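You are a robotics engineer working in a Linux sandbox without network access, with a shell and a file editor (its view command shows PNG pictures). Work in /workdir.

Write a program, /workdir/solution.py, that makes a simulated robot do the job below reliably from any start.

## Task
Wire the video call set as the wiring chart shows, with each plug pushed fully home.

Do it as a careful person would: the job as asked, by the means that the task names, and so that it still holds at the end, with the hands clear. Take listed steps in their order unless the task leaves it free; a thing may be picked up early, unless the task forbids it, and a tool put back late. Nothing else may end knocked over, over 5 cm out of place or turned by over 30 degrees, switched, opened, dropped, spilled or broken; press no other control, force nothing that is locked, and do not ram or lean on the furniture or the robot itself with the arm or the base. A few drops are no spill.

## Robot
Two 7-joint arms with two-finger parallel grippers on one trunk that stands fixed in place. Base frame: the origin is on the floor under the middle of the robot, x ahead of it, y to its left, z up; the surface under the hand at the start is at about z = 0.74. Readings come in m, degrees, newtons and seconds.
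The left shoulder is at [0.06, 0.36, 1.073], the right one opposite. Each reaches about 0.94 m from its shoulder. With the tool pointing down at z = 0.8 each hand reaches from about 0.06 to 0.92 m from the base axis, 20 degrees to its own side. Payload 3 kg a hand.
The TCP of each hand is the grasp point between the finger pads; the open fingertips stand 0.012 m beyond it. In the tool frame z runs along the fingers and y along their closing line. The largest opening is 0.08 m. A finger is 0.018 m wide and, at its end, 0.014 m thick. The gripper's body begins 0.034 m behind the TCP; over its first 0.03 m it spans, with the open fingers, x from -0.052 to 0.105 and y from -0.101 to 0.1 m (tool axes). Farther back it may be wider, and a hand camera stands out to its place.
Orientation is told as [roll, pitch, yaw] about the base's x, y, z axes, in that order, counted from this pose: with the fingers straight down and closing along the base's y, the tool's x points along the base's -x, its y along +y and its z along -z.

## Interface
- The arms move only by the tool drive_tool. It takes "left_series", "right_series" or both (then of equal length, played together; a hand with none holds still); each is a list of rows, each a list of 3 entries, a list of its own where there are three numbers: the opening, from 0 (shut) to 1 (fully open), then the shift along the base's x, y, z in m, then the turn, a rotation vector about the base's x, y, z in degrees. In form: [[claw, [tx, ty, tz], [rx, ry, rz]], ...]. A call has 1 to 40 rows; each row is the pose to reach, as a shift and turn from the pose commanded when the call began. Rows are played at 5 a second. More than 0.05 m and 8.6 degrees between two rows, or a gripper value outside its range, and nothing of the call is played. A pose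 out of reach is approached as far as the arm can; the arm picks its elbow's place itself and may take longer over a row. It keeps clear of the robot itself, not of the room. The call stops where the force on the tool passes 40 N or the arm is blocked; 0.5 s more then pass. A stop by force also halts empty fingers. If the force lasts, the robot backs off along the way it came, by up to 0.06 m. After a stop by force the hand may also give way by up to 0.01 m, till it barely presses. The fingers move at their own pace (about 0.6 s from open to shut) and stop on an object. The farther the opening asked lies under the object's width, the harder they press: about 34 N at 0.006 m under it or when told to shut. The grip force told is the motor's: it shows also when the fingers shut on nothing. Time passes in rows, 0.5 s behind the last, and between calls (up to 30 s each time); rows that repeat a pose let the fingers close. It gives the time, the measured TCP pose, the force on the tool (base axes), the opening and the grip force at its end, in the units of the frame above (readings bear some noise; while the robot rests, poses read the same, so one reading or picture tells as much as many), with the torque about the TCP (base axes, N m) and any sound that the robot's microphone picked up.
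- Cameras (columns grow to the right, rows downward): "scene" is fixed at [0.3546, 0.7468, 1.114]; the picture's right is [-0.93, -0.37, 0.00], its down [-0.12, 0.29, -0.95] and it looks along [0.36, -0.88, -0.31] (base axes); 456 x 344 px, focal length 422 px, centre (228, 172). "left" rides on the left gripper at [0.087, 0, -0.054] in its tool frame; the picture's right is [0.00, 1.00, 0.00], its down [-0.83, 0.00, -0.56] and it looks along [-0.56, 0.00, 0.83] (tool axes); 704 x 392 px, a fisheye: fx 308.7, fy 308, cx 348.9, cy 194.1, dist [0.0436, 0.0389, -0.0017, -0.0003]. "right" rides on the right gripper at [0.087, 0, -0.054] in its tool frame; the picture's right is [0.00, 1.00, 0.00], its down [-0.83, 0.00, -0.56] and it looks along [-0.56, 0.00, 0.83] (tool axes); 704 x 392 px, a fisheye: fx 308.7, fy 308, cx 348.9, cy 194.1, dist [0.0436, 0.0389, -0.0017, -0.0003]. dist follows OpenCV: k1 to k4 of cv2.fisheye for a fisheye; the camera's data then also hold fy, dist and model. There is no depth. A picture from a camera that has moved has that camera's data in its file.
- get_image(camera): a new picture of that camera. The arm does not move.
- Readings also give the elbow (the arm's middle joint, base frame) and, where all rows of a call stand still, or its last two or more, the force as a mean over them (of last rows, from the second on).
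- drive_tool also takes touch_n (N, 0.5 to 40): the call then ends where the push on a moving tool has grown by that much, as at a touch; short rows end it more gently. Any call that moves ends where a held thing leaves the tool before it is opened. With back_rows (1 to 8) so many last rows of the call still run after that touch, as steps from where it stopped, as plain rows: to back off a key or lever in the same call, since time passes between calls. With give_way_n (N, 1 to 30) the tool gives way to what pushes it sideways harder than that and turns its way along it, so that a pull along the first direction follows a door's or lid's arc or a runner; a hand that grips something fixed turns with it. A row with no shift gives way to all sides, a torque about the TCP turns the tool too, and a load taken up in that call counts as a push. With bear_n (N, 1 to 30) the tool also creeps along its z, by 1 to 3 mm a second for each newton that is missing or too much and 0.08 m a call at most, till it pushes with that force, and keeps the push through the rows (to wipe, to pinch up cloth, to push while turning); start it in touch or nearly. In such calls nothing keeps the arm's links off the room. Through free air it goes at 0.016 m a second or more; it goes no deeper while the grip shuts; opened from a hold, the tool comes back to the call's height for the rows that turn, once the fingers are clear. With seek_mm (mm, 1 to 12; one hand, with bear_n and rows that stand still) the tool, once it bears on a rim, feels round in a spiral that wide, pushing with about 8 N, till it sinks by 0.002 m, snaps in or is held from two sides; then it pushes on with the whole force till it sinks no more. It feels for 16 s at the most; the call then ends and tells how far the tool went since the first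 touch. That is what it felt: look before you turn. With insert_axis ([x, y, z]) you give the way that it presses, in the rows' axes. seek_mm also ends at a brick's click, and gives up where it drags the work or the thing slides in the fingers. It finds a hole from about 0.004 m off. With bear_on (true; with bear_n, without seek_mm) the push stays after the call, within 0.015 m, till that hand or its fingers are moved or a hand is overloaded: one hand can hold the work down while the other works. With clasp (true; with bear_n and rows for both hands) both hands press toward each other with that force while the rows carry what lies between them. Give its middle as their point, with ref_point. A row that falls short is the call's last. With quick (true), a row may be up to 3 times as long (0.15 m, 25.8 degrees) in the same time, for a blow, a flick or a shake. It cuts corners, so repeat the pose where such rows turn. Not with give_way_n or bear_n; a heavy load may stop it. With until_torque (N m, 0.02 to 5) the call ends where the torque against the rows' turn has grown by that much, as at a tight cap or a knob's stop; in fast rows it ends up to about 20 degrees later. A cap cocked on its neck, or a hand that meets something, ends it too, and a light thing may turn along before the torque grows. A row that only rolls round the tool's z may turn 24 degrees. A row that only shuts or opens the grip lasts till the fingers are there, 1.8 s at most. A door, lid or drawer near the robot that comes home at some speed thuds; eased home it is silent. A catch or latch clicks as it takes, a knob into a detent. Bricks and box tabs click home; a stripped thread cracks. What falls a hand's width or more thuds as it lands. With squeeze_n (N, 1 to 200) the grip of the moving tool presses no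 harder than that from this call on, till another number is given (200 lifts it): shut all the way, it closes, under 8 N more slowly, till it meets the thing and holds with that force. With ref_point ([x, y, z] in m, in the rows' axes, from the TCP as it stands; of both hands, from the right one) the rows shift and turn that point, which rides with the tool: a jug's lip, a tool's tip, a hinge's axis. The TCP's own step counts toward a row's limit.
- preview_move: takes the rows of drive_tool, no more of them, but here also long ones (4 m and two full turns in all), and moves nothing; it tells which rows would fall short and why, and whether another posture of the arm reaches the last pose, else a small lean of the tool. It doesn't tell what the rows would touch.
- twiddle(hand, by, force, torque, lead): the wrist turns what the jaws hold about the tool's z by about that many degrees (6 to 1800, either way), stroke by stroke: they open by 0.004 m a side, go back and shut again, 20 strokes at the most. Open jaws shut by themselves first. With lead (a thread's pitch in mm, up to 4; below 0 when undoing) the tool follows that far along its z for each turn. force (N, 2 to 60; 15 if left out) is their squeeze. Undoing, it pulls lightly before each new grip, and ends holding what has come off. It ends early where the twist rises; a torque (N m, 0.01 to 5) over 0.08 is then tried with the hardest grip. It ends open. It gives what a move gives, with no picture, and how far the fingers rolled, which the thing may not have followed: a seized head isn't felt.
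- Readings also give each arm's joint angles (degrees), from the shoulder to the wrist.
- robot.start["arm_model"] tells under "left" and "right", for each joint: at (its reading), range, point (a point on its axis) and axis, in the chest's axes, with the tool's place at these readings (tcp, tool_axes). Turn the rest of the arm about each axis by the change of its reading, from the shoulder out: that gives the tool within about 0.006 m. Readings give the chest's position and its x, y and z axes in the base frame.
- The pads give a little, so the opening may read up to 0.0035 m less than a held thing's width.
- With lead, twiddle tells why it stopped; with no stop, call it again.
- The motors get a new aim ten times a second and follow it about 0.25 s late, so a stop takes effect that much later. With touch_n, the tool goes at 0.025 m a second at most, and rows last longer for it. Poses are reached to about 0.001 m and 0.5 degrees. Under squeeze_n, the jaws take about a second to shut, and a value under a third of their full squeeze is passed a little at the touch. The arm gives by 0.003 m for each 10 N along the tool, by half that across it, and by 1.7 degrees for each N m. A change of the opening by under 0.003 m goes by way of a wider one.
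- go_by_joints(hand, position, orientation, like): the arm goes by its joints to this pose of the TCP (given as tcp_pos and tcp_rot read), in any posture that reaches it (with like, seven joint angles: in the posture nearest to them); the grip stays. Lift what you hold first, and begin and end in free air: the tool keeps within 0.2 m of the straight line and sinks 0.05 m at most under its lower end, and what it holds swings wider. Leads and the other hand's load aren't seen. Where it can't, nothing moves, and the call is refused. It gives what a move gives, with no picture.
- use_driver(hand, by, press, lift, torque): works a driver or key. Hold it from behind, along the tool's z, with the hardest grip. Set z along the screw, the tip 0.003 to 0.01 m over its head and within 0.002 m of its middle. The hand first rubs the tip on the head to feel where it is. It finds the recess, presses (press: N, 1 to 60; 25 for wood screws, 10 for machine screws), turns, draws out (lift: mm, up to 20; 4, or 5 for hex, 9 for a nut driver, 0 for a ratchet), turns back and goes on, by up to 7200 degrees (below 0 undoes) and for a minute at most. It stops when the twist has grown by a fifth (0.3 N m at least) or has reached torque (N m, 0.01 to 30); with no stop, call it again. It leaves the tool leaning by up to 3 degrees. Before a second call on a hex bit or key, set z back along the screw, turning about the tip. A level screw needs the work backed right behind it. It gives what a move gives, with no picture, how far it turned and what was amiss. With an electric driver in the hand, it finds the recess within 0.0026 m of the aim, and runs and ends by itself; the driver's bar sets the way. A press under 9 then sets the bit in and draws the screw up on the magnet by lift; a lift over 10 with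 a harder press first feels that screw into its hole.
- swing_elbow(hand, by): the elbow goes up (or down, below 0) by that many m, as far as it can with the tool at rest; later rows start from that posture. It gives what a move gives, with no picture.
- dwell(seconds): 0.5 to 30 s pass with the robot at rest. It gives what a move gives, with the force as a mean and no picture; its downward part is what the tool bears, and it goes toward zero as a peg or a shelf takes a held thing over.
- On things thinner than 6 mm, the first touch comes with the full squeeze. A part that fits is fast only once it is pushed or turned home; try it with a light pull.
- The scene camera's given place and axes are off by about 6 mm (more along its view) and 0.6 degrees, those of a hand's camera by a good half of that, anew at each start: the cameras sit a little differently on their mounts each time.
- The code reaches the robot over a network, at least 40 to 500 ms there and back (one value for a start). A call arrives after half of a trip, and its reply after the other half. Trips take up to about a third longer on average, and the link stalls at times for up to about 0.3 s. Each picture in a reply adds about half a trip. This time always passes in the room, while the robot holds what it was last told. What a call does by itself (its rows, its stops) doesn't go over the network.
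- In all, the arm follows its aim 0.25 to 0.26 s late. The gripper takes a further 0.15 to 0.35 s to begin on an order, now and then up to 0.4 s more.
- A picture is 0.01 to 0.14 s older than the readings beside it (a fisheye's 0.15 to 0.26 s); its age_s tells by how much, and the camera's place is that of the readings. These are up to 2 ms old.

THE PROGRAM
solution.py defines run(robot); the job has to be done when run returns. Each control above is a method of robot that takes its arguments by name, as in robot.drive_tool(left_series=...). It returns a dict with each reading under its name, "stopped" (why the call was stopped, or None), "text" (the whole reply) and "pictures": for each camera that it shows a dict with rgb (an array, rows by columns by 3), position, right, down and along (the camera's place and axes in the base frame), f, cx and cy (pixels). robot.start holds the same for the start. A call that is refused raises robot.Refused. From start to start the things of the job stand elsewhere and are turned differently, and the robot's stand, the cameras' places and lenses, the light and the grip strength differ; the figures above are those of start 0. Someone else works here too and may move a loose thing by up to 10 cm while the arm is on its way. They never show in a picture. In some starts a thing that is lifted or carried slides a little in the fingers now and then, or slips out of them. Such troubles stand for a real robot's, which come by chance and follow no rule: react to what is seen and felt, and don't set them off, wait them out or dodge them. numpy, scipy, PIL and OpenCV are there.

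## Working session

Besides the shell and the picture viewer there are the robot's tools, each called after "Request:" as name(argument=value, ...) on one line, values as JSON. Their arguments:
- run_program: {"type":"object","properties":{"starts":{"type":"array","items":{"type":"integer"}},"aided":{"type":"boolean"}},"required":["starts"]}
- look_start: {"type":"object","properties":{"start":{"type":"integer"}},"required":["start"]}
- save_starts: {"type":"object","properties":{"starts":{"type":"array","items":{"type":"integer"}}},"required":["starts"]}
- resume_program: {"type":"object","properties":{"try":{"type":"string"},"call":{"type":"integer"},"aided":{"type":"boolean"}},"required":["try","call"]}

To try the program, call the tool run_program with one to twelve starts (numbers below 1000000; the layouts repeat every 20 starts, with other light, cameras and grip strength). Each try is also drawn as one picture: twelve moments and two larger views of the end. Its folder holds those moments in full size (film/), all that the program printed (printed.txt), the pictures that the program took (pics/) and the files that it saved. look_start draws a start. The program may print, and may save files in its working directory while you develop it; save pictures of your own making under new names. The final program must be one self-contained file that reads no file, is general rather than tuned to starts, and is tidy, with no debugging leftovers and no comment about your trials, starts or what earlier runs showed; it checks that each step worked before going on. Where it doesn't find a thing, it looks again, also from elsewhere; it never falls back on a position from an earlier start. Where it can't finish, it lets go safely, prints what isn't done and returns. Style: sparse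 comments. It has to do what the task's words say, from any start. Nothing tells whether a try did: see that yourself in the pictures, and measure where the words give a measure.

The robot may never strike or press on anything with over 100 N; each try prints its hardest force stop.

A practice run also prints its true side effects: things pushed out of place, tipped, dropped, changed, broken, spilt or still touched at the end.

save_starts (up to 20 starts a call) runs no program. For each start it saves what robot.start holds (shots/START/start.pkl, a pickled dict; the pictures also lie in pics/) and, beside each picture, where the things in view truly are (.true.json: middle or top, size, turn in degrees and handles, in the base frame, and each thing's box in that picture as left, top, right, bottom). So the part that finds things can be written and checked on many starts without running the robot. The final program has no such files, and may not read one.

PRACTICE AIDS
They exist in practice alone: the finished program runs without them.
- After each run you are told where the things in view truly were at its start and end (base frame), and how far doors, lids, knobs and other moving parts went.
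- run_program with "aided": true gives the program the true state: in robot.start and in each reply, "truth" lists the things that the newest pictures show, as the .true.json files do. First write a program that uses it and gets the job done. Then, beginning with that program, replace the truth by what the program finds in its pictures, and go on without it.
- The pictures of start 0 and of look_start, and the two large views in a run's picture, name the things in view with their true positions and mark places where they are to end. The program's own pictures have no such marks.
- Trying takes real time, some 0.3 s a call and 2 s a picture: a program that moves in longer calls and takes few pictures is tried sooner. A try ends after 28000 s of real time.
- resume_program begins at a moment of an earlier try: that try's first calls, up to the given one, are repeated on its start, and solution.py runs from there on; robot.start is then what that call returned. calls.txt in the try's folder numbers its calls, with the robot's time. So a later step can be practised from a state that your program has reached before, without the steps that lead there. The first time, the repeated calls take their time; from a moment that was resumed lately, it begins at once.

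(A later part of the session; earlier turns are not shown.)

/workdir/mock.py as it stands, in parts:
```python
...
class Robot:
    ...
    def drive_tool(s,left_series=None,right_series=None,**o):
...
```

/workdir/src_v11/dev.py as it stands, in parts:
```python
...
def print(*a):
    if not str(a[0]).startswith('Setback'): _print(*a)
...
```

Request:
run_program(starts=[168,169,170,171,172,173,174,175,176,177,178,179])

```text
start 168: the program ran to its end; ended at 1122 s after 560 calls; force stops 0; side effects: none; picture: runs/051_start168/film.png
truly, at the start (base frame, m): black lead middle [0.65, 0.029, 0.743]; black plug middle [0.646, -0.231, 0.746], turned -179.0 degrees; black plug middle [0.65, 0.289, 0.746], turned 2.0 degrees; green lead middle [0.634, 0.162, 0.744]; green plug middle [0.687, -0.094, 0.746], turned -163.0 degrees; green plug middle [0.617, 0.426, 0.746], turned 3.0 degrees; red lead middle [0.55, -0.094, 0.744]; red plug middle [0.575, 0.166, 0.746], turned -5.0 degrees; red plug middle [0.513, -0.353, 0.746], turned 168.0 degrees; yellow lead middle [0.512, -0.206, 0.743]; yellow plug middle [0.474, 0.055, 0.746], turned 8.0 degrees; yellow plug middle [0.549, -0.467, 0.746], turned -172.0 degrees; white lead middle [0.462, 0.034, 0.743]; white plug middle [0.459, 0.295, 0.746], turned 1.0 degrees; white plug middle [0.464, -0.228, 0.746], turned -179.0 degrees
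truly, at the end (base frame, m): black lead middle [0.554, 0.18, 0.751]; black plug middle [0.68, 0.068, 0.766], turned -90.0 degrees; black plug middle [0.68, 0.315, 0.766], turned -90.0 degrees; green lead middle [0.562, 0.13, 0.755]; green plug middle [0.683, -0.006, 0.766], turned 90.0 degrees; green plug middle [0.683, 0.197, 0.766], turned 90.0 degrees; red lead middle [0.565, -0.205, 0.753]; red plug middle [0.68, -0.078, 0.766], turned -90.0 degrees; red plug middle [0.68, -0.235, 0.766], turned -89.0 degrees; yellow lead middle [0.552, -0.211, 0.75]; yellow plug middle [0.682, -0.114, 0.766], turned -89.0 degrees; yellow plug middle [0.682, -0.319, 0.766], turned -90.0 degrees; white lead middle [0.563, -0.29, 0.752]; white plug middle [0.681, -0.15, 0.766], turned -90.0 degrees; white plug middle [0.681, -0.445, 0.766], turned -90.0 degrees
All five leads are wired as the chart shows.

start 169: the program ran to its end; ended at 1162 s after 545 calls; force stops 0; side effects: none; picture: runs/051_start169/film.png
truly, at the start (base frame, m): black lead middle [0.659, 0.025, 0.744]; black plug middle [0.682, -0.233, 0.746], turned -172.0 degrees; black plug middle [0.641, 0.284, 0.746], turned 3.0 degrees; green lead middle [0.583, 0.084, 0.743]; green plug middle [0.585, -0.18, 0.746], turned -179.0 degrees; green plug middle [0.58, 0.348, 0.746], turned 1.0 degrees; red lead middle [0.669, -0.021, 0.745]; red plug middle [0.707, 0.236, 0.746], turned -10.0 degrees; red plug middle [0.619, -0.276, 0.746], turned 161.0 degrees; yellow lead middle [0.562, -0.18, 0.743]; yellow plug middle [0.52, 0.08, 0.746], turned 9.0 degrees; yellow plug middle [0.604, -0.44, 0.746], turned -171.0 degrees; white lead middle [0.477, -0.025, 0.743]; white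 plug middle [0.485, 0.236, 0.746], turned -2.0 degrees; white plug middle [0.468, -0.287, 0.746], turned 178.0 degrees
truly, at the end (base frame, m): black lead middle [0.603, 0.237, 0.749]; black plug middle [0.73, 0.118, 0.765], turned -90.0 degrees; black plug middle [0.73, 0.365, 0.766], turned -90.0 degrees; green lead middle [0.61, 0.128, 0.751]; green plug middle [0.733, 0.044, 0.766], turned -89.0 degrees; green plug middle [0.733, 0.247, 0.766], turned -90.0 degrees; red lead middle [0.632, -0.107, 0.752]; red plug middle [0.73, -0.028, 0.767], turned -90.0 degrees; red plug middle [0.73, -0.185, 0.766], turned -90.0 degrees; yellow lead middle [0.602, -0.176, 0.752]; yellow plug middle [0.732, -0.064, 0.766], turned -90.0 degrees; yellow plug middle [0.732, -0.269, 0.766], turned -90.0 degrees; white lead middle [0.611, -0.247, 0.751]; white plug middle [0.731, -0.1, 0.766], turned -90.0 degrees; white plug middle [0.731, -0.395, 0.766], turned -90.0 degrees
Setback: the fingers met something beside the black lead
All five leads are wired as the chart shows.

start 170: the program ran to its end; ended at 1157 s after 520 calls; force stops 1, the hardest at 40 N; side effects: none; picture: runs/051_start170/film.png
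truly, at the start (base frame, m): black lead middle [0.658, 0.075, 0.743]; black plug middle [0.671, -0.186, 0.746], turned -177.0 degrees; black plug middle [0.644, 0.337, 0.746], turned 3.0 degrees; green lead middle [0.596, -0.06, 0.743]; green plug middle [0.55, -0.319, 0.746], turned 165.0 degrees; green plug middle [0.618, 0.203, 0.746], turned -7.0 degrees; red lead middle [0.712, -0.192, 0.743]; red plug middle [0.717, 0.069, 0.746], turned -1.0 degrees; red plug middle [0.706, -0.454, 0.746], turned 179.0 degrees; yellow lead middle [0.597, -0.237, 0.744]; yellow plug middle [0.538, 0.016, 0.746], turned 7.0 degrees; yellow plug middle [0.636, -0.493, 0.746], turned 180.0 degrees; white lead middle [0.509, -0.025, 0.743]; white plug middle [0.551, 0.233, 0.746], turned -9.0 degrees; white plug middle [0.466, -0.284, 0.746], turned 171.0 degrees
truly, at the end (base frame, m): black lead middle [0.603, 0.183, 0.75]; black plug middle [0.73, 0.068, 0.766], turned -90.0 degrees; black plug middle [0.73, 0.315, 0.766], turned -90.0 degrees; green lead middle [0.61, 0.124, 0.752]; green plug middle [0.733, -0.006, 0.766], turned -89.0 degrees; green plug middle [0.733, 0.197, 0.766], turned -90.0 degrees; red lead middle [0.609, -0.191, 0.752]; red plug middle [0.73, -0.078, 0.766], turned -90.0 degrees; red plug middle [0.73, -0.235, 0.766], turned -90.0 degrees; yellow lead middle [0.605, -0.227, 0.752]; yellow plug middle [0.732, -0.114, 0.767], turned -90.0 degrees; yellow plug middle [0.732, -0.319, 0.766], turned -90.0 degrees; white lead middle [0.687, -0.274, 0.763]; white plug middle [0.731, -0.15, 0.766], turned 90.0 degrees; white plug middle [0.73, -0.445, 0.767], turned -91.0 degrees
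All five leads are wired as the chart shows.

start 171: the program ran to its end; ended at 1113 s after 504 calls; force stops 0; side effects: none; picture: runs/051_start171/film.png
truly, at the start (base frame, m): black lead middle [0.726, 0.055, 0.743]; black plug middle [0.703, -0.205, 0.746], turned 175.0 degrees; black plug middle [0.748, 0.316, 0.746], turned -4.0 degrees; green lead middle [0.702, 0.153, 0.743]; green plug middle [0.656, -0.105, 0.746], turned 165.0 degrees; green plug middle [0.714, 0.415, 0.746], turned 1.0 degrees; red lead middle [0.654, -0.05, 0.743]; red plug middle [0.668, 0.207, 0.746], turned -13.0 degrees; red plug middle [0.66, -0.309, 0.746], turned 175.0 degrees; yellow lead middle [0.556, -0.023, 0.743]; yellow plug middle [0.527, 0.238, 0.746], turned 8.0 degrees; yellow plug middle [0.585, -0.285, 0.746], turned -173.0 degrees; white lead middle [0.533, -0.147, 0.743]; white plug middle [0.515, 0.113, 0.746], turned -1.0 degrees; white plug middle [0.551, -0.407, 0.746], turned -178.0 degrees
truly, at the end (base frame, m): black lead middle [0.67, 0.25, 0.752]; black plug middle [0.78, 0.118, 0.767], turned -90.0 degrees; black plug middle [0.78, 0.365, 0.766], turned -90.0 degrees; green lead middle [0.668, 0.187, 0.753]; green plug middle [0.783, 0.044, 0.765], turned -90.0 degrees; green plug middle [0.783, 0.247, 0.766], turned -90.0 degrees; red lead middle [0.667, -0.156, 0.754]; red plug middle [0.78, -0.028, 0.766], turned -90.0 degrees; red plug middle [0.78, -0.185, 0.766], turned -90.0 degrees; yellow lead middle [0.653, -0.179, 0.751]; yellow plug middle [0.782, -0.064, 0.766], turned -90.0 degrees; yellow plug middle [0.782, -0.269, 0.766], turned -90.0 degrees; white lead middle [0.665, -0.235, 0.753];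 white plug middle [0.781, -0.1, 0.766], turned -90.0 degrees; white plug middle [0.781, -0.395, 0.766], turned -90.0 degrees
All five leads are wired as the chart shows.

start 172: the program ran to its end; ended at 1118 s after 500 calls; force stops 0; side effects: none; picture: runs/051_start172/film.png
truly, at the start (base frame, m): black lead middle [0.732, 0.183, 0.743]; black plug middle [0.738, -0.078, 0.746], turned -179.0 degrees; black plug middle [0.725, 0.445, 0.746], turned 1.0 degrees; green lead middle [0.654, 0.152, 0.744]; green plug middle [0.655, -0.112, 0.746], turned 176.0 degrees; green plug middle [0.635, 0.416, 0.746], turned 3.0 degrees; red lead middle [0.672, -0.097, 0.746]; red plug middle [0.674, 0.161, 0.746], turned -7.0 degrees; red plug middle [0.687, -0.357, 0.746], turned -177.0 degrees; yellow lead middle [0.667, -0.008, 0.743]; yellow plug middle [0.599, 0.242, 0.746], turned 8.0 degrees; yellow plug middle [0.729, -0.26, 0.746], turned -176.0 degrees; white lead middle [0.538, 0.031, 0.743]; white plug middle [0.532, 0.292, 0.746], turned 1.0 degrees; white plug middle [0.543, -0.231, 0.746], turned -179.0 degrees
truly, at the end (base frame, m): black lead middle [0.652, 0.24, 0.751]; black plug middle [0.78, 0.118, 0.766], turned -90.0 degrees; black plug middle [0.78, 0.365, 0.766], turned -90.0 degrees; green lead middle [0.659, 0.173, 0.752]; green plug middle [0.783, 0.044, 0.766], turned -90.0 degrees; green plug middle [0.783, 0.247, 0.766], turned -90.0 degrees; red lead middle [0.661, -0.147, 0.752]; red plug middle [0.78, -0.028, 0.766], turned -90.0 degrees; red plug middle [0.78, -0.185, 0.766], turned -90.0 degrees; yellow lead middle [0.654, -0.173, 0.75]; yellow plug middle [0.782, -0.064, 0.766], turned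 -89.0 degrees; yellow plug middle [0.783, -0.269, 0.766], turned -90.0 degrees; white lead middle [0.661, -0.245, 0.754]; white plug middle [0.781, -0.1, 0.766], turned -90.0 degrees; white plug middle [0.781, -0.395, 0.766], turned -90.0 degrees
Setback: the fingers met something beside the red lead
All five leads are wired as the chart shows.

start 173: the program ran to its end; ended at 998 s after 475 calls; force stops 0; side effects: none; picture: runs/051_start173/film.png
truly, at the start (base frame, m): black lead middle [0.649, 0.011, 0.743]; black plug middle [0.664, -0.25, 0.746], turned -177.0 degrees; black plug middle [0.634, 0.272, 0.746], turned 3.0 degrees; green lead middle [0.56, 0.105, 0.743]; green plug middle [0.585, -0.157, 0.746], turned -175.0 degrees; green plug middle [0.535, 0.368, 0.746], turned 5.0 degrees; red lead middle [0.617, -0.078, 0.743]; red plug middle [0.623, 0.183, 0.746], turned -1.0 degrees; red plug middle [0.611, -0.34, 0.746], turned 179.0 degrees; yellow lead middle [0.561, -0.202, 0.743]; yellow plug middle [0.533, 0.06, 0.746], turned 6.0 degrees; yellow plug middle [0.589, -0.464, 0.746], turned -174.0 degrees; white lead middle [0.484, -0.04, 0.743]; white plug middle [0.494, 0.222, 0.746], turned -2.0 degrees; white plug middle [0.473, -0.301, 0.746], turned 178.0 degrees
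truly, at the end (base frame, m): black lead middle [0.603, 0.189, 0.751]; black plug middle [0.73, 0.068, 0.767], turned -90.0 degrees; black plug middle [0.73, 0.315, 0.766], turned -90.0 degrees; green lead middle [0.605, 0.115, 0.751]; green plug middle [0.733, -0.006, 0.765], turned -90.0 degrees; green plug middle [0.733, 0.197, 0.766], turned -90.0 degrees; red lead middle [0.612, -0.193, 0.751]; red plug middle [0.731, -0.078, 0.766], turned -90.0 degrees; red plug middle [0.731, -0.235, 0.766], turned -90.0 degrees; yellow lead middle [0.603, -0.207, 0.751]; yellow plug middle [0.732, -0.114, 0.766], turned -89.0 degrees; yellow plug middle [0.732, -0.319, 0.766], turned -90.0 degrees; white lead middle [0.61, -0.295, 0.755]; white plug middle [0.73, -0.15, 0.767], turned -89.0 degrees; white plug middle [0.73, -0.445, 0.767], turned -90.0 degrees
All five leads are wired as the chart shows.

start 174: the program ran to its end; ended at 1084 s after 476 calls; force stops 0; side effects: none; picture: runs/051_start174/film.png
truly, at the start (base frame, m): black lead middle [0.726, -0.03, 0.743]; black plug middle [0.715, -0.291, 0.746], turned 178.0 degrees; black plug middle [0.737, 0.231, 0.746], turned -2.0 degrees; green lead middle [0.66, 0.094, 0.743]; green plug middle [0.635, -0.169, 0.746], turned 174.0 degrees; green plug middle [0.686, 0.357, 0.746], turned -6.0 degrees; red lead middle [0.686, -0.101, 0.743]; red plug middle [0.687, 0.16, 0.746], turned 0.0 degrees; red plug middle [0.685, -0.363, 0.746], turned 180.0 degrees; yellow lead middle [0.587, -0.226, 0.743]; yellow plug middle [0.595, 0.037, 0.746], turned -2.0 degrees; yellow plug middle [0.579, -0.49, 0.746], turned 178.0 degrees; white lead middle [0.563, 0.033, 0.743]; white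 plug middle [0.585, 0.294, 0.746], turned -5.0 degrees; white plug middle [0.541, -0.228, 0.746], turned 175.0 degrees
truly, at the end (base frame, m): black lead middle [0.653, 0.189, 0.75]; black plug middle [0.78, 0.068, 0.766], turned -90.0 degrees; black plug middle [0.78, 0.315, 0.766], turned -90.0 degrees; green lead middle [0.658, 0.121, 0.753]; green plug middle [0.783, -0.006, 0.766], turned -90.0 degrees; green plug middle [0.783, 0.197, 0.766], turned -90.0 degrees; red lead middle [0.664, -0.192, 0.751]; red plug middle [0.78, -0.078, 0.766], turned -90.0 degrees; red plug middle [0.78, -0.235, 0.766], turned -90.0 degrees; yellow lead middle [0.654, -0.231, 0.751]; yellow plug middle [0.782, -0.114, 0.766], turned -90.0 degrees; yellow plug middle [0.782, -0.319, 0.766], turned -90.0 degrees; white lead middle [0.661, -0.295, 0.753]; white plug middle [0.781, -0.15, 0.767], turned -89.0 degrees; white plug middle [0.781, -0.445, 0.766], turned -90.0 degrees
Setback: the fingers met something beside the yellow lead
All five leads are wired as the chart shows.

start 175: the program ran to its end; ended at 1408 s after 659 calls; force stops 0; side effects: none; picture: runs/051_start175/film.png
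truly, at the start (base frame, m): black lead middle [0.643, 0.08, 0.743]; black plug middle [0.62, -0.18, 0.746], turned 172.0 degrees; black plug middle [0.654, 0.342, 0.746], turned -2.0 degrees; green lead middle [0.516, 0.158, 0.743]; green plug middle [0.532, -0.105, 0.746], turned -175.0 degrees; green plug middle [0.501, 0.421, 0.746], turned 2.0 degrees; red lead middle [0.648, -0.072, 0.743]; red plug middle [0.67, 0.188, 0.746], turned -5.0 degrees; red plug middle [0.625, -0.334, 0.746], turned 173.0 degrees; yellow lead middle [0.493, 0.018, 0.743]; yellow plug middle [0.476, 0.28, 0.746], turned 10.0 degrees; yellow plug middle [0.491, -0.245, 0.746], turned 180.0 degrees; white lead middle [0.467, 0.006, 0.744]; white plug middle [0.429, 0.255, 0.746], turned -5.0 degrees; white plug middle [0.537, -0.242, 0.746], turned -171.0 degrees
truly, at the end (base frame, m): black lead middle [0.552, 0.336, 0.751]; black plug middle [0.68, 0.218, 0.766], turned -90.0 degrees; black plug middle [0.68, 0.465, 0.766], turned -90.0 degrees; green lead middle [0.561, 0.277, 0.75]; green plug middle [0.683, 0.144, 0.766], turned -90.0 degrees; green plug middle [0.683, 0.347, 0.766], turned -90.0 degrees; red lead middle [0.555, -0.009, 0.754]; red plug middle [0.68, 0.072, 0.766], turned -90.0 degrees; red plug middle [0.68, -0.085, 0.767], turned -89.0 degrees; yellow lead middle [0.556, -0.097, 0.753]; yellow plug middle [0.682, 0.036, 0.766], turned -90.0 degrees; yellow plug middle [0.682, -0.169, 0.767], turned -90.0 degrees; white lead middle [0.562, -0.136, 0.752]; white plug middle [0.681, 0.0, 0.767], turned -90.0 degrees; white plug middle [0.68, -0.295, 0.767], turned -91.0 degrees
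Setback: the fingers met something beside the black lead
All five leads are wired as the chart shows.

start 176: the program ran to its end; ended at 1094 s after 539 calls; force stops 0; side effects: none; picture: runs/051_start176/film.png
truly, at the start (base frame, m): black lead middle [0.728, 0.034, 0.743]; black plug middle [0.72, -0.227, 0.746], turned 178.0 degrees; black plug middle [0.736, 0.295, 0.746], turned -2.0 degrees; green lead middle [0.605, 0.043, 0.743]; green plug middle [0.637, -0.218, 0.746], turned -171.0 degrees; green plug middle [0.556, 0.3, 0.746], turned 10.0 degrees; red lead middle [0.699, -0.232, 0.743]; red plug middle [0.679, 0.029, 0.746], turned 4.0 degrees; red plug middle [0.718, -0.493, 0.746], turned -176.0 degrees; yellow lead middle [0.564, -0.175, 0.743]; yellow plug middle [0.596, 0.084, 0.747], turned -16.0 degrees; yellow plug middle [0.551, -0.437, 0.746], turned 174.0 degrees; white lead middle [0.586, 0.023, 0.745]; white plug middle [0.614, 0.282, 0.746], turned -3.0 degrees; white plug middle [0.548, -0.236, 0.747], turned 169.0 degrees
truly, at the end (base frame, m): black lead middle [0.653, 0.187, 0.749]; black plug middle [0.78, 0.068, 0.766], turned -90.0 degrees; black plug middle [0.78, 0.315, 0.765], turned -90.0 degrees; green lead middle [0.662, 0.126, 0.752]; green plug middle [0.783, -0.006, 0.766], turned -89.0 degrees; green plug middle [0.783, 0.197, 0.766], turned -90.0 degrees; red lead middle [0.666, -0.201, 0.752]; red plug middle [0.78, -0.078, 0.766], turned -90.0 degrees; red plug middle [0.78, -0.235, 0.766], turned -89.0 degrees; yellow lead middle [0.649, -0.218, 0.752]; yellow plug middle [0.783, -0.114, 0.766], turned -90.0 degrees; yellow plug middle [0.782, -0.319, 0.766], turned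 -90.0 degrees; white lead middle [0.66, -0.292, 0.752]; white plug middle [0.781, -0.15, 0.766], turned -90.0 degrees; white plug middle [0.781, -0.445, 0.765], turned -91.0 degrees
Setback: the fingers met something beside the green lead
All five leads are wired as the chart shows.

start 177: the program ran to its end; ended at 1119 s after 544 calls; force stops 0; side effects: none; picture: runs/051_start177/film.png
truly, at the start (base frame, m): black lead middle [0.738, 0.17, 0.744]; black plug middle [0.681, -0.084, 0.746], turned 162.0 degrees; black plug middle [0.751, 0.428, 0.746], turned 6.0 degrees; green lead middle [0.616, 0.018, 0.743]; green plug middle [0.602, -0.245, 0.746], turned 177.0 degrees; green plug middle [0.629, 0.282, 0.746], turned -3.0 degrees; red lead middle [0.726, -0.031, 0.743]; red plug middle [0.692, 0.226, 0.746], turned 3.0 degrees; red plug middle [0.754, -0.289, 0.746], turned 180.0 degrees; yellow lead middle [0.585, -0.126, 0.743]; yellow plug middle [0.575, 0.137, 0.746], turned 4.0 degrees; yellow plug middle [0.57, -0.389, 0.746], turned 175.0 degrees; white lead middle [0.553, 0.021, 0.743]; white plug middle [0.543, 0.282, 0.746], turned 2.0 degrees; white plug middle [0.563, -0.241, 0.746], turned -178.0 degrees
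truly, at the end (base frame, m): black lead middle [0.653, 0.235, 0.75]; black plug middle [0.78, 0.118, 0.766], turned -90.0 degrees; black plug middle [0.78, 0.365, 0.766], turned -90.0 degrees; green lead middle [0.66, 0.176, 0.751]; green plug middle [0.783, 0.044, 0.765], turned -90.0 degrees; green plug middle [0.783, 0.247, 0.766], turned -90.0 degrees; red lead middle [0.664, -0.145, 0.751]; red plug middle [0.781, -0.028, 0.766], turned -90.0 degrees; red plug middle [0.78, -0.185, 0.766], turned -90.0 degrees; yellow lead middle [0.658, -0.157, 0.75]; yellow plug middle [0.782, -0.064, 0.766], turned -90.0 degrees; yellow plug middle [0.782, -0.269, 0.766], turned -90.0 degrees; white lead middle [0.66, -0.246, 0.751]; white plug middle [0.781, -0.1, 0.765], turned -90.0 degrees; white plug middle [0.781, -0.395, 0.765], turned -90.0 degrees
Setback: stopped in row 9 (right hand): the held thing left the tool; the commanded pose is now the measured one
All five leads are wired as the chart shows.

start 178: the program ran to its end; ended at 1305 s after 571 calls; force stops 0; side effects: none; picture: runs/051_start178/film.png
truly, at the start (base frame, m): black lead middle [0.656, 0.147, 0.743]; black plug middle [0.668, -0.114, 0.746], turned -177.0 degrees; black plug middle [0.643, 0.409, 0.746], turned 3.0 degrees; green lead middle [0.579, 0.14, 0.743]; green plug middle [0.552, -0.122, 0.746], turned 174.0 degrees; green plug middle [0.606, 0.403, 0.746], turned -6.0 degrees; red lead middle [0.601, -0.024, 0.744]; red plug middle [0.577, 0.237, 0.746], turned 7.0 degrees; red plug middle [0.616, -0.285, 0.746], turned -177.0 degrees; yellow lead middle [0.501, -0.004, 0.743]; yellow plug middle [0.474, 0.258, 0.746], turned 6.0 degrees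; yellow plug middle [0.527, -0.266, 0.746], turned -174.0 degrees; white lead middle [0.427, -0.074, 0.743]; white plug middle [0.426, 0.187, 0.746], turned 0.0 degrees; white plug middle [0.427, -0.336, 0.746], turned -180.0 degrees
truly, at the end (base frame, m): black lead middle [0.559, 0.27, 0.75]; black plug middle [0.68, 0.168, 0.766], turned -89.0 degrees; black plug middle [0.68, 0.415, 0.766], turned -90.0 degrees; green lead middle [0.568, 0.237, 0.752]; green plug middle [0.683, 0.094, 0.766], turned -90.0 degrees; green plug middle [0.683, 0.297, 0.766], turned -90.0 degrees; red lead middle [0.561, -0.087, 0.752]; red plug middle [0.68, 0.022, 0.766], turned -90.0 degrees; red plug middle [0.68, -0.135, 0.766], turned -90.0 degrees; yellow lead middle [0.553, -0.12, 0.75]; yellow plug middle [0.682, -0.015, 0.767], turned -89.0 degrees; yellow plug middle [0.682, -0.219, 0.767], turned -90.0 degrees; white lead middle [0.561, -0.195, 0.752]; white plug middle [0.681, -0.05, 0.767], turned -89.0 degrees; white plug middle [0.681, -0.345, 0.765], turned -90.0 degrees
All five leads are wired as the chart shows.

start 179: the program ran to its end; ended at 940 s after 431 calls; force stops 0; side effects: none; picture: runs/051_start179/film.png
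truly, at the start (base frame, m): black lead middle [0.672, 0.129, 0.743]; black plug middle [0.686, -0.132, 0.746], turned -177.0 degrees; black plug middle [0.658, 0.391, 0.746], turned 3.0 degrees; green lead middle [0.539, 0.137, 0.743]; green plug middle [0.561, -0.126, 0.746], turned -175.0 degrees; green plug middle [0.516, 0.4, 0.746], turned 5.0 degrees; red lead middle [0.593, 0.091, 0.743]; red plug middle [0.552, 0.349, 0.746], turned 9.0 degrees; red plug middle [0.63, -0.167, 0.746], turned -172.0 degrees; yellow lead middle [0.58, -0.02, 0.743]; yellow plug middle [0.561, 0.242, 0.746], turned 1.0 degrees; yellow plug middle [0.605, -0.283, 0.746], turned -176.0 degrees; white lead middle [0.49, -0.012, 0.743]; white plug middle [0.475, 0.249, 0.746], turned 3.0 degrees; white plug middle [0.504, -0.274, 0.746], turned -177.0 degrees
truly, at the end (base frame, m): black lead middle [0.602, 0.341, 0.753]; black plug middle [0.73, 0.218, 0.766], turned -90.0 degrees; black plug middle [0.73, 0.465, 0.766], turned -90.0 degrees; green lead middle [0.605, 0.266, 0.751]; green plug middle [0.733, 0.144, 0.766], turned -90.0 degrees; green plug middle [0.733, 0.347, 0.766], turned -90.0 degrees; red lead middle [0.61, -0.048, 0.752]; red plug middle [0.731, 0.072, 0.766], turned -90.0 degrees; red plug middle [0.73, -0.085, 0.766], turned -90.0 degrees; yellow lead middle [0.601, -0.063, 0.75]; yellow plug middle [0.732, 0.036, 0.766], turned -90.0 degrees; yellow plug middle [0.732, -0.169, 0.766], turned -90.0 degrees; white lead middle [0.61, -0.144, 0.752]; white plug middle [0.731, 0.0, 0.765], turned -89.0 degrees; white plug middle [0.731, -0.295, 0.765], turned -90.0 degrees
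All five leads are wired as the chart shows.
```

```bash
cd /workdir; for f in runs/035_*/log.txt runs/028_*/log.txt; do awk '/^  gap/ && $3!="cable" {f+=$6; m++; if(!a||$6<a)a=$6; if($6>b)b=$6} END{printf "%.0f(%.0f-%.0f) ",f/m,a,b}' $f; done; echo; grep -n "" runs/050_start156/calls.txt | sed -n 44,56p; grep -A6 -m1 "squeeze_n': 6" runs/050_start156/log.txt | cut -c1-60
cat > probe.py <<'EOF'
def show(tag, r):
    print(tag, r["time_s"], r["right_finger_gap"], r["right_grasp_force"])
def run(robot):
    still = lambda c: [[c, [0, 0, 0], [0, 0, 0]]] * 3
    show("start", robot.start)
    show("gentle", robot.drive_tool(right_series=still(0), squeeze_n=6))
    show("firm", robot.drive_tool(right_series=still(0), squeeze_n=200))
    for _ in range(3):
        show("later", robot.drive_tool(right_series=still(0)))
    show("open", robot.drive_tool(right_series=still(0.3)))
    show("plain", robot.drive_tool(right_series=still(0)))
    show("later", robot.drive_tool(right_series=still(0)))
EOF
```

```text
43(42-43) 24(24-24) 23(23-24) 25(24-26) 33(33-33) 34(34-34) 38(37-38) 37(37-37) 27(27-28) 42(41-42) 43(42-43) 34(34-35) 32(31-32) 33(32-34) 38(37-39) 31(31-32) 20(20-20) 35(35-36) 40(39-40) 37(37-38) 34(33-34) 26(26-26) 29(29-29) 23(22-23) 
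44:44 69.3 s drive_tool
45:45 71.5 s drive_tool
46:46 72.8 s drive_tool
47:47 77.5 s drive_tool
48:48 78.9 s drive_tool
49:49 80.4 s drive_tool
50:50 84.5 s drive_tool
51:51 86.2 s drive_tool
52:52 87.7 s drive_tool
53:53 89.7 s drive_tool
54:54 92.2 s drive_tool
55:55 93.1 s swing_elbow
56:56 94.1 s swing_elbow
  . 71.5 r [-0.2457 -0.3905  0.0158] [-95.3  -0.1 -11.9] err
  . grip (0.0,) {'squeeze_n': 6} gap 0.0146 force 5.3
  . 72.8 r [-0.2457 -0.3905  0.0158] [-95.3  -0.1 -11.9] err
  . grip (0.0,) {} gap 0.0141 force 17.6
  gap yellow inserting -0.9 force 17.6
  . 77.5 r [-0.0959 -0.2786  0.0498] [ -0.2   0.2 -12.6] err
  . 78.9 r [-0.0505 -0.2784  0.035 ] [  0.2  -0.2 -12.3] err
```

```bash
cd /workdir && cp probe.py solution.py
```

```text
(no output)
```

Request:
resume_program(try="050_start156", call=44)

```text
start 156: the program ran to its end; ended at 81 s after 8 calls; force stops 0; side effects: av yellow lead b is still touched; picture: runs/052_start156/film.png
truly, at the start (base frame, m): black lead middle [0.728, 0.034, 0.743]; black plug middle [0.72, -0.227, 0.746], turned 178.0 degrees; black plug middle [0.736, 0.295, 0.746], turned -2.0 degrees; green lead middle [0.605, 0.043, 0.743]; green plug middle [0.637, -0.218, 0.746], turned -171.0 degrees; green plug middle [0.556, 0.3, 0.746], turned 10.0 degrees; red lead middle [0.699, -0.232, 0.743]; red plug middle [0.679, 0.029, 0.746], turned 4.0 degrees; red plug middle [0.718, -0.493, 0.746], turned -176.0 degrees; yellow lead middle [0.564, -0.175, 0.743]; yellow plug middle [0.596, 0.084, 0.747], turned -16.0 degrees; yellow plug middle [0.551, -0.437, 0.746], turned 174.0 degrees; white lead middle [0.586, 0.023, 0.745]; white plug middle [0.614, 0.282, 0.746], turned -3.0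 degrees; white plug middle [0.548, -0.236, 0.747], turned 169.0 degrees
truly, at the end (base frame, m): black lead middle [0.728, 0.034, 0.743]; black plug middle [0.72, -0.227, 0.746], turned 178.0 degrees; black plug middle [0.736, 0.295, 0.746], turned -2.0 degrees; green lead middle [0.605, 0.043, 0.743]; green plug middle [0.637, -0.218, 0.746], turned -171.0 degrees; green plug middle [0.556, 0.3, 0.746], turned 10.0 degrees; red lead middle [0.699, -0.232, 0.743]; red plug middle [0.679, 0.029, 0.746], turned 4.0 degrees; red plug middle [0.718, -0.493, 0.746], turned -176.0 degrees; yellow lead middle [0.564, -0.175, 0.743]; yellow plug middle [0.596, 0.084, 0.747], turned -16.0 degrees; yellow plug middle [0.551, -0.438, 0.747], turned 175.0 degrees; white lead middle [0.585, 0.023, 0.745]; white plug middle [0.614, 0.282, 0.747], turned -3.0 degrees; white plug middle [0.548, -0.236, 0.747], turned 169.0 degrees
start 69.3 0.0241 0.0
gentle 71.5 0.015 5.2
firm 72.8 0.0144 17.9
later 74.0 0.0144 17.4
later 75.3 0.0144 17.7
later 76.6 0.0144 17.8
open 78.4 0.0245 0.0
plain 80.1 0.0146 20.1
later 81.3 0.0146 20.2
```

```bash
cd /workdir && cp sol_final4.py solution.py; md5sum solution.py
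```

```text
9fcdcea07645e491d2fc52dbeae73ccf  solution.py
```

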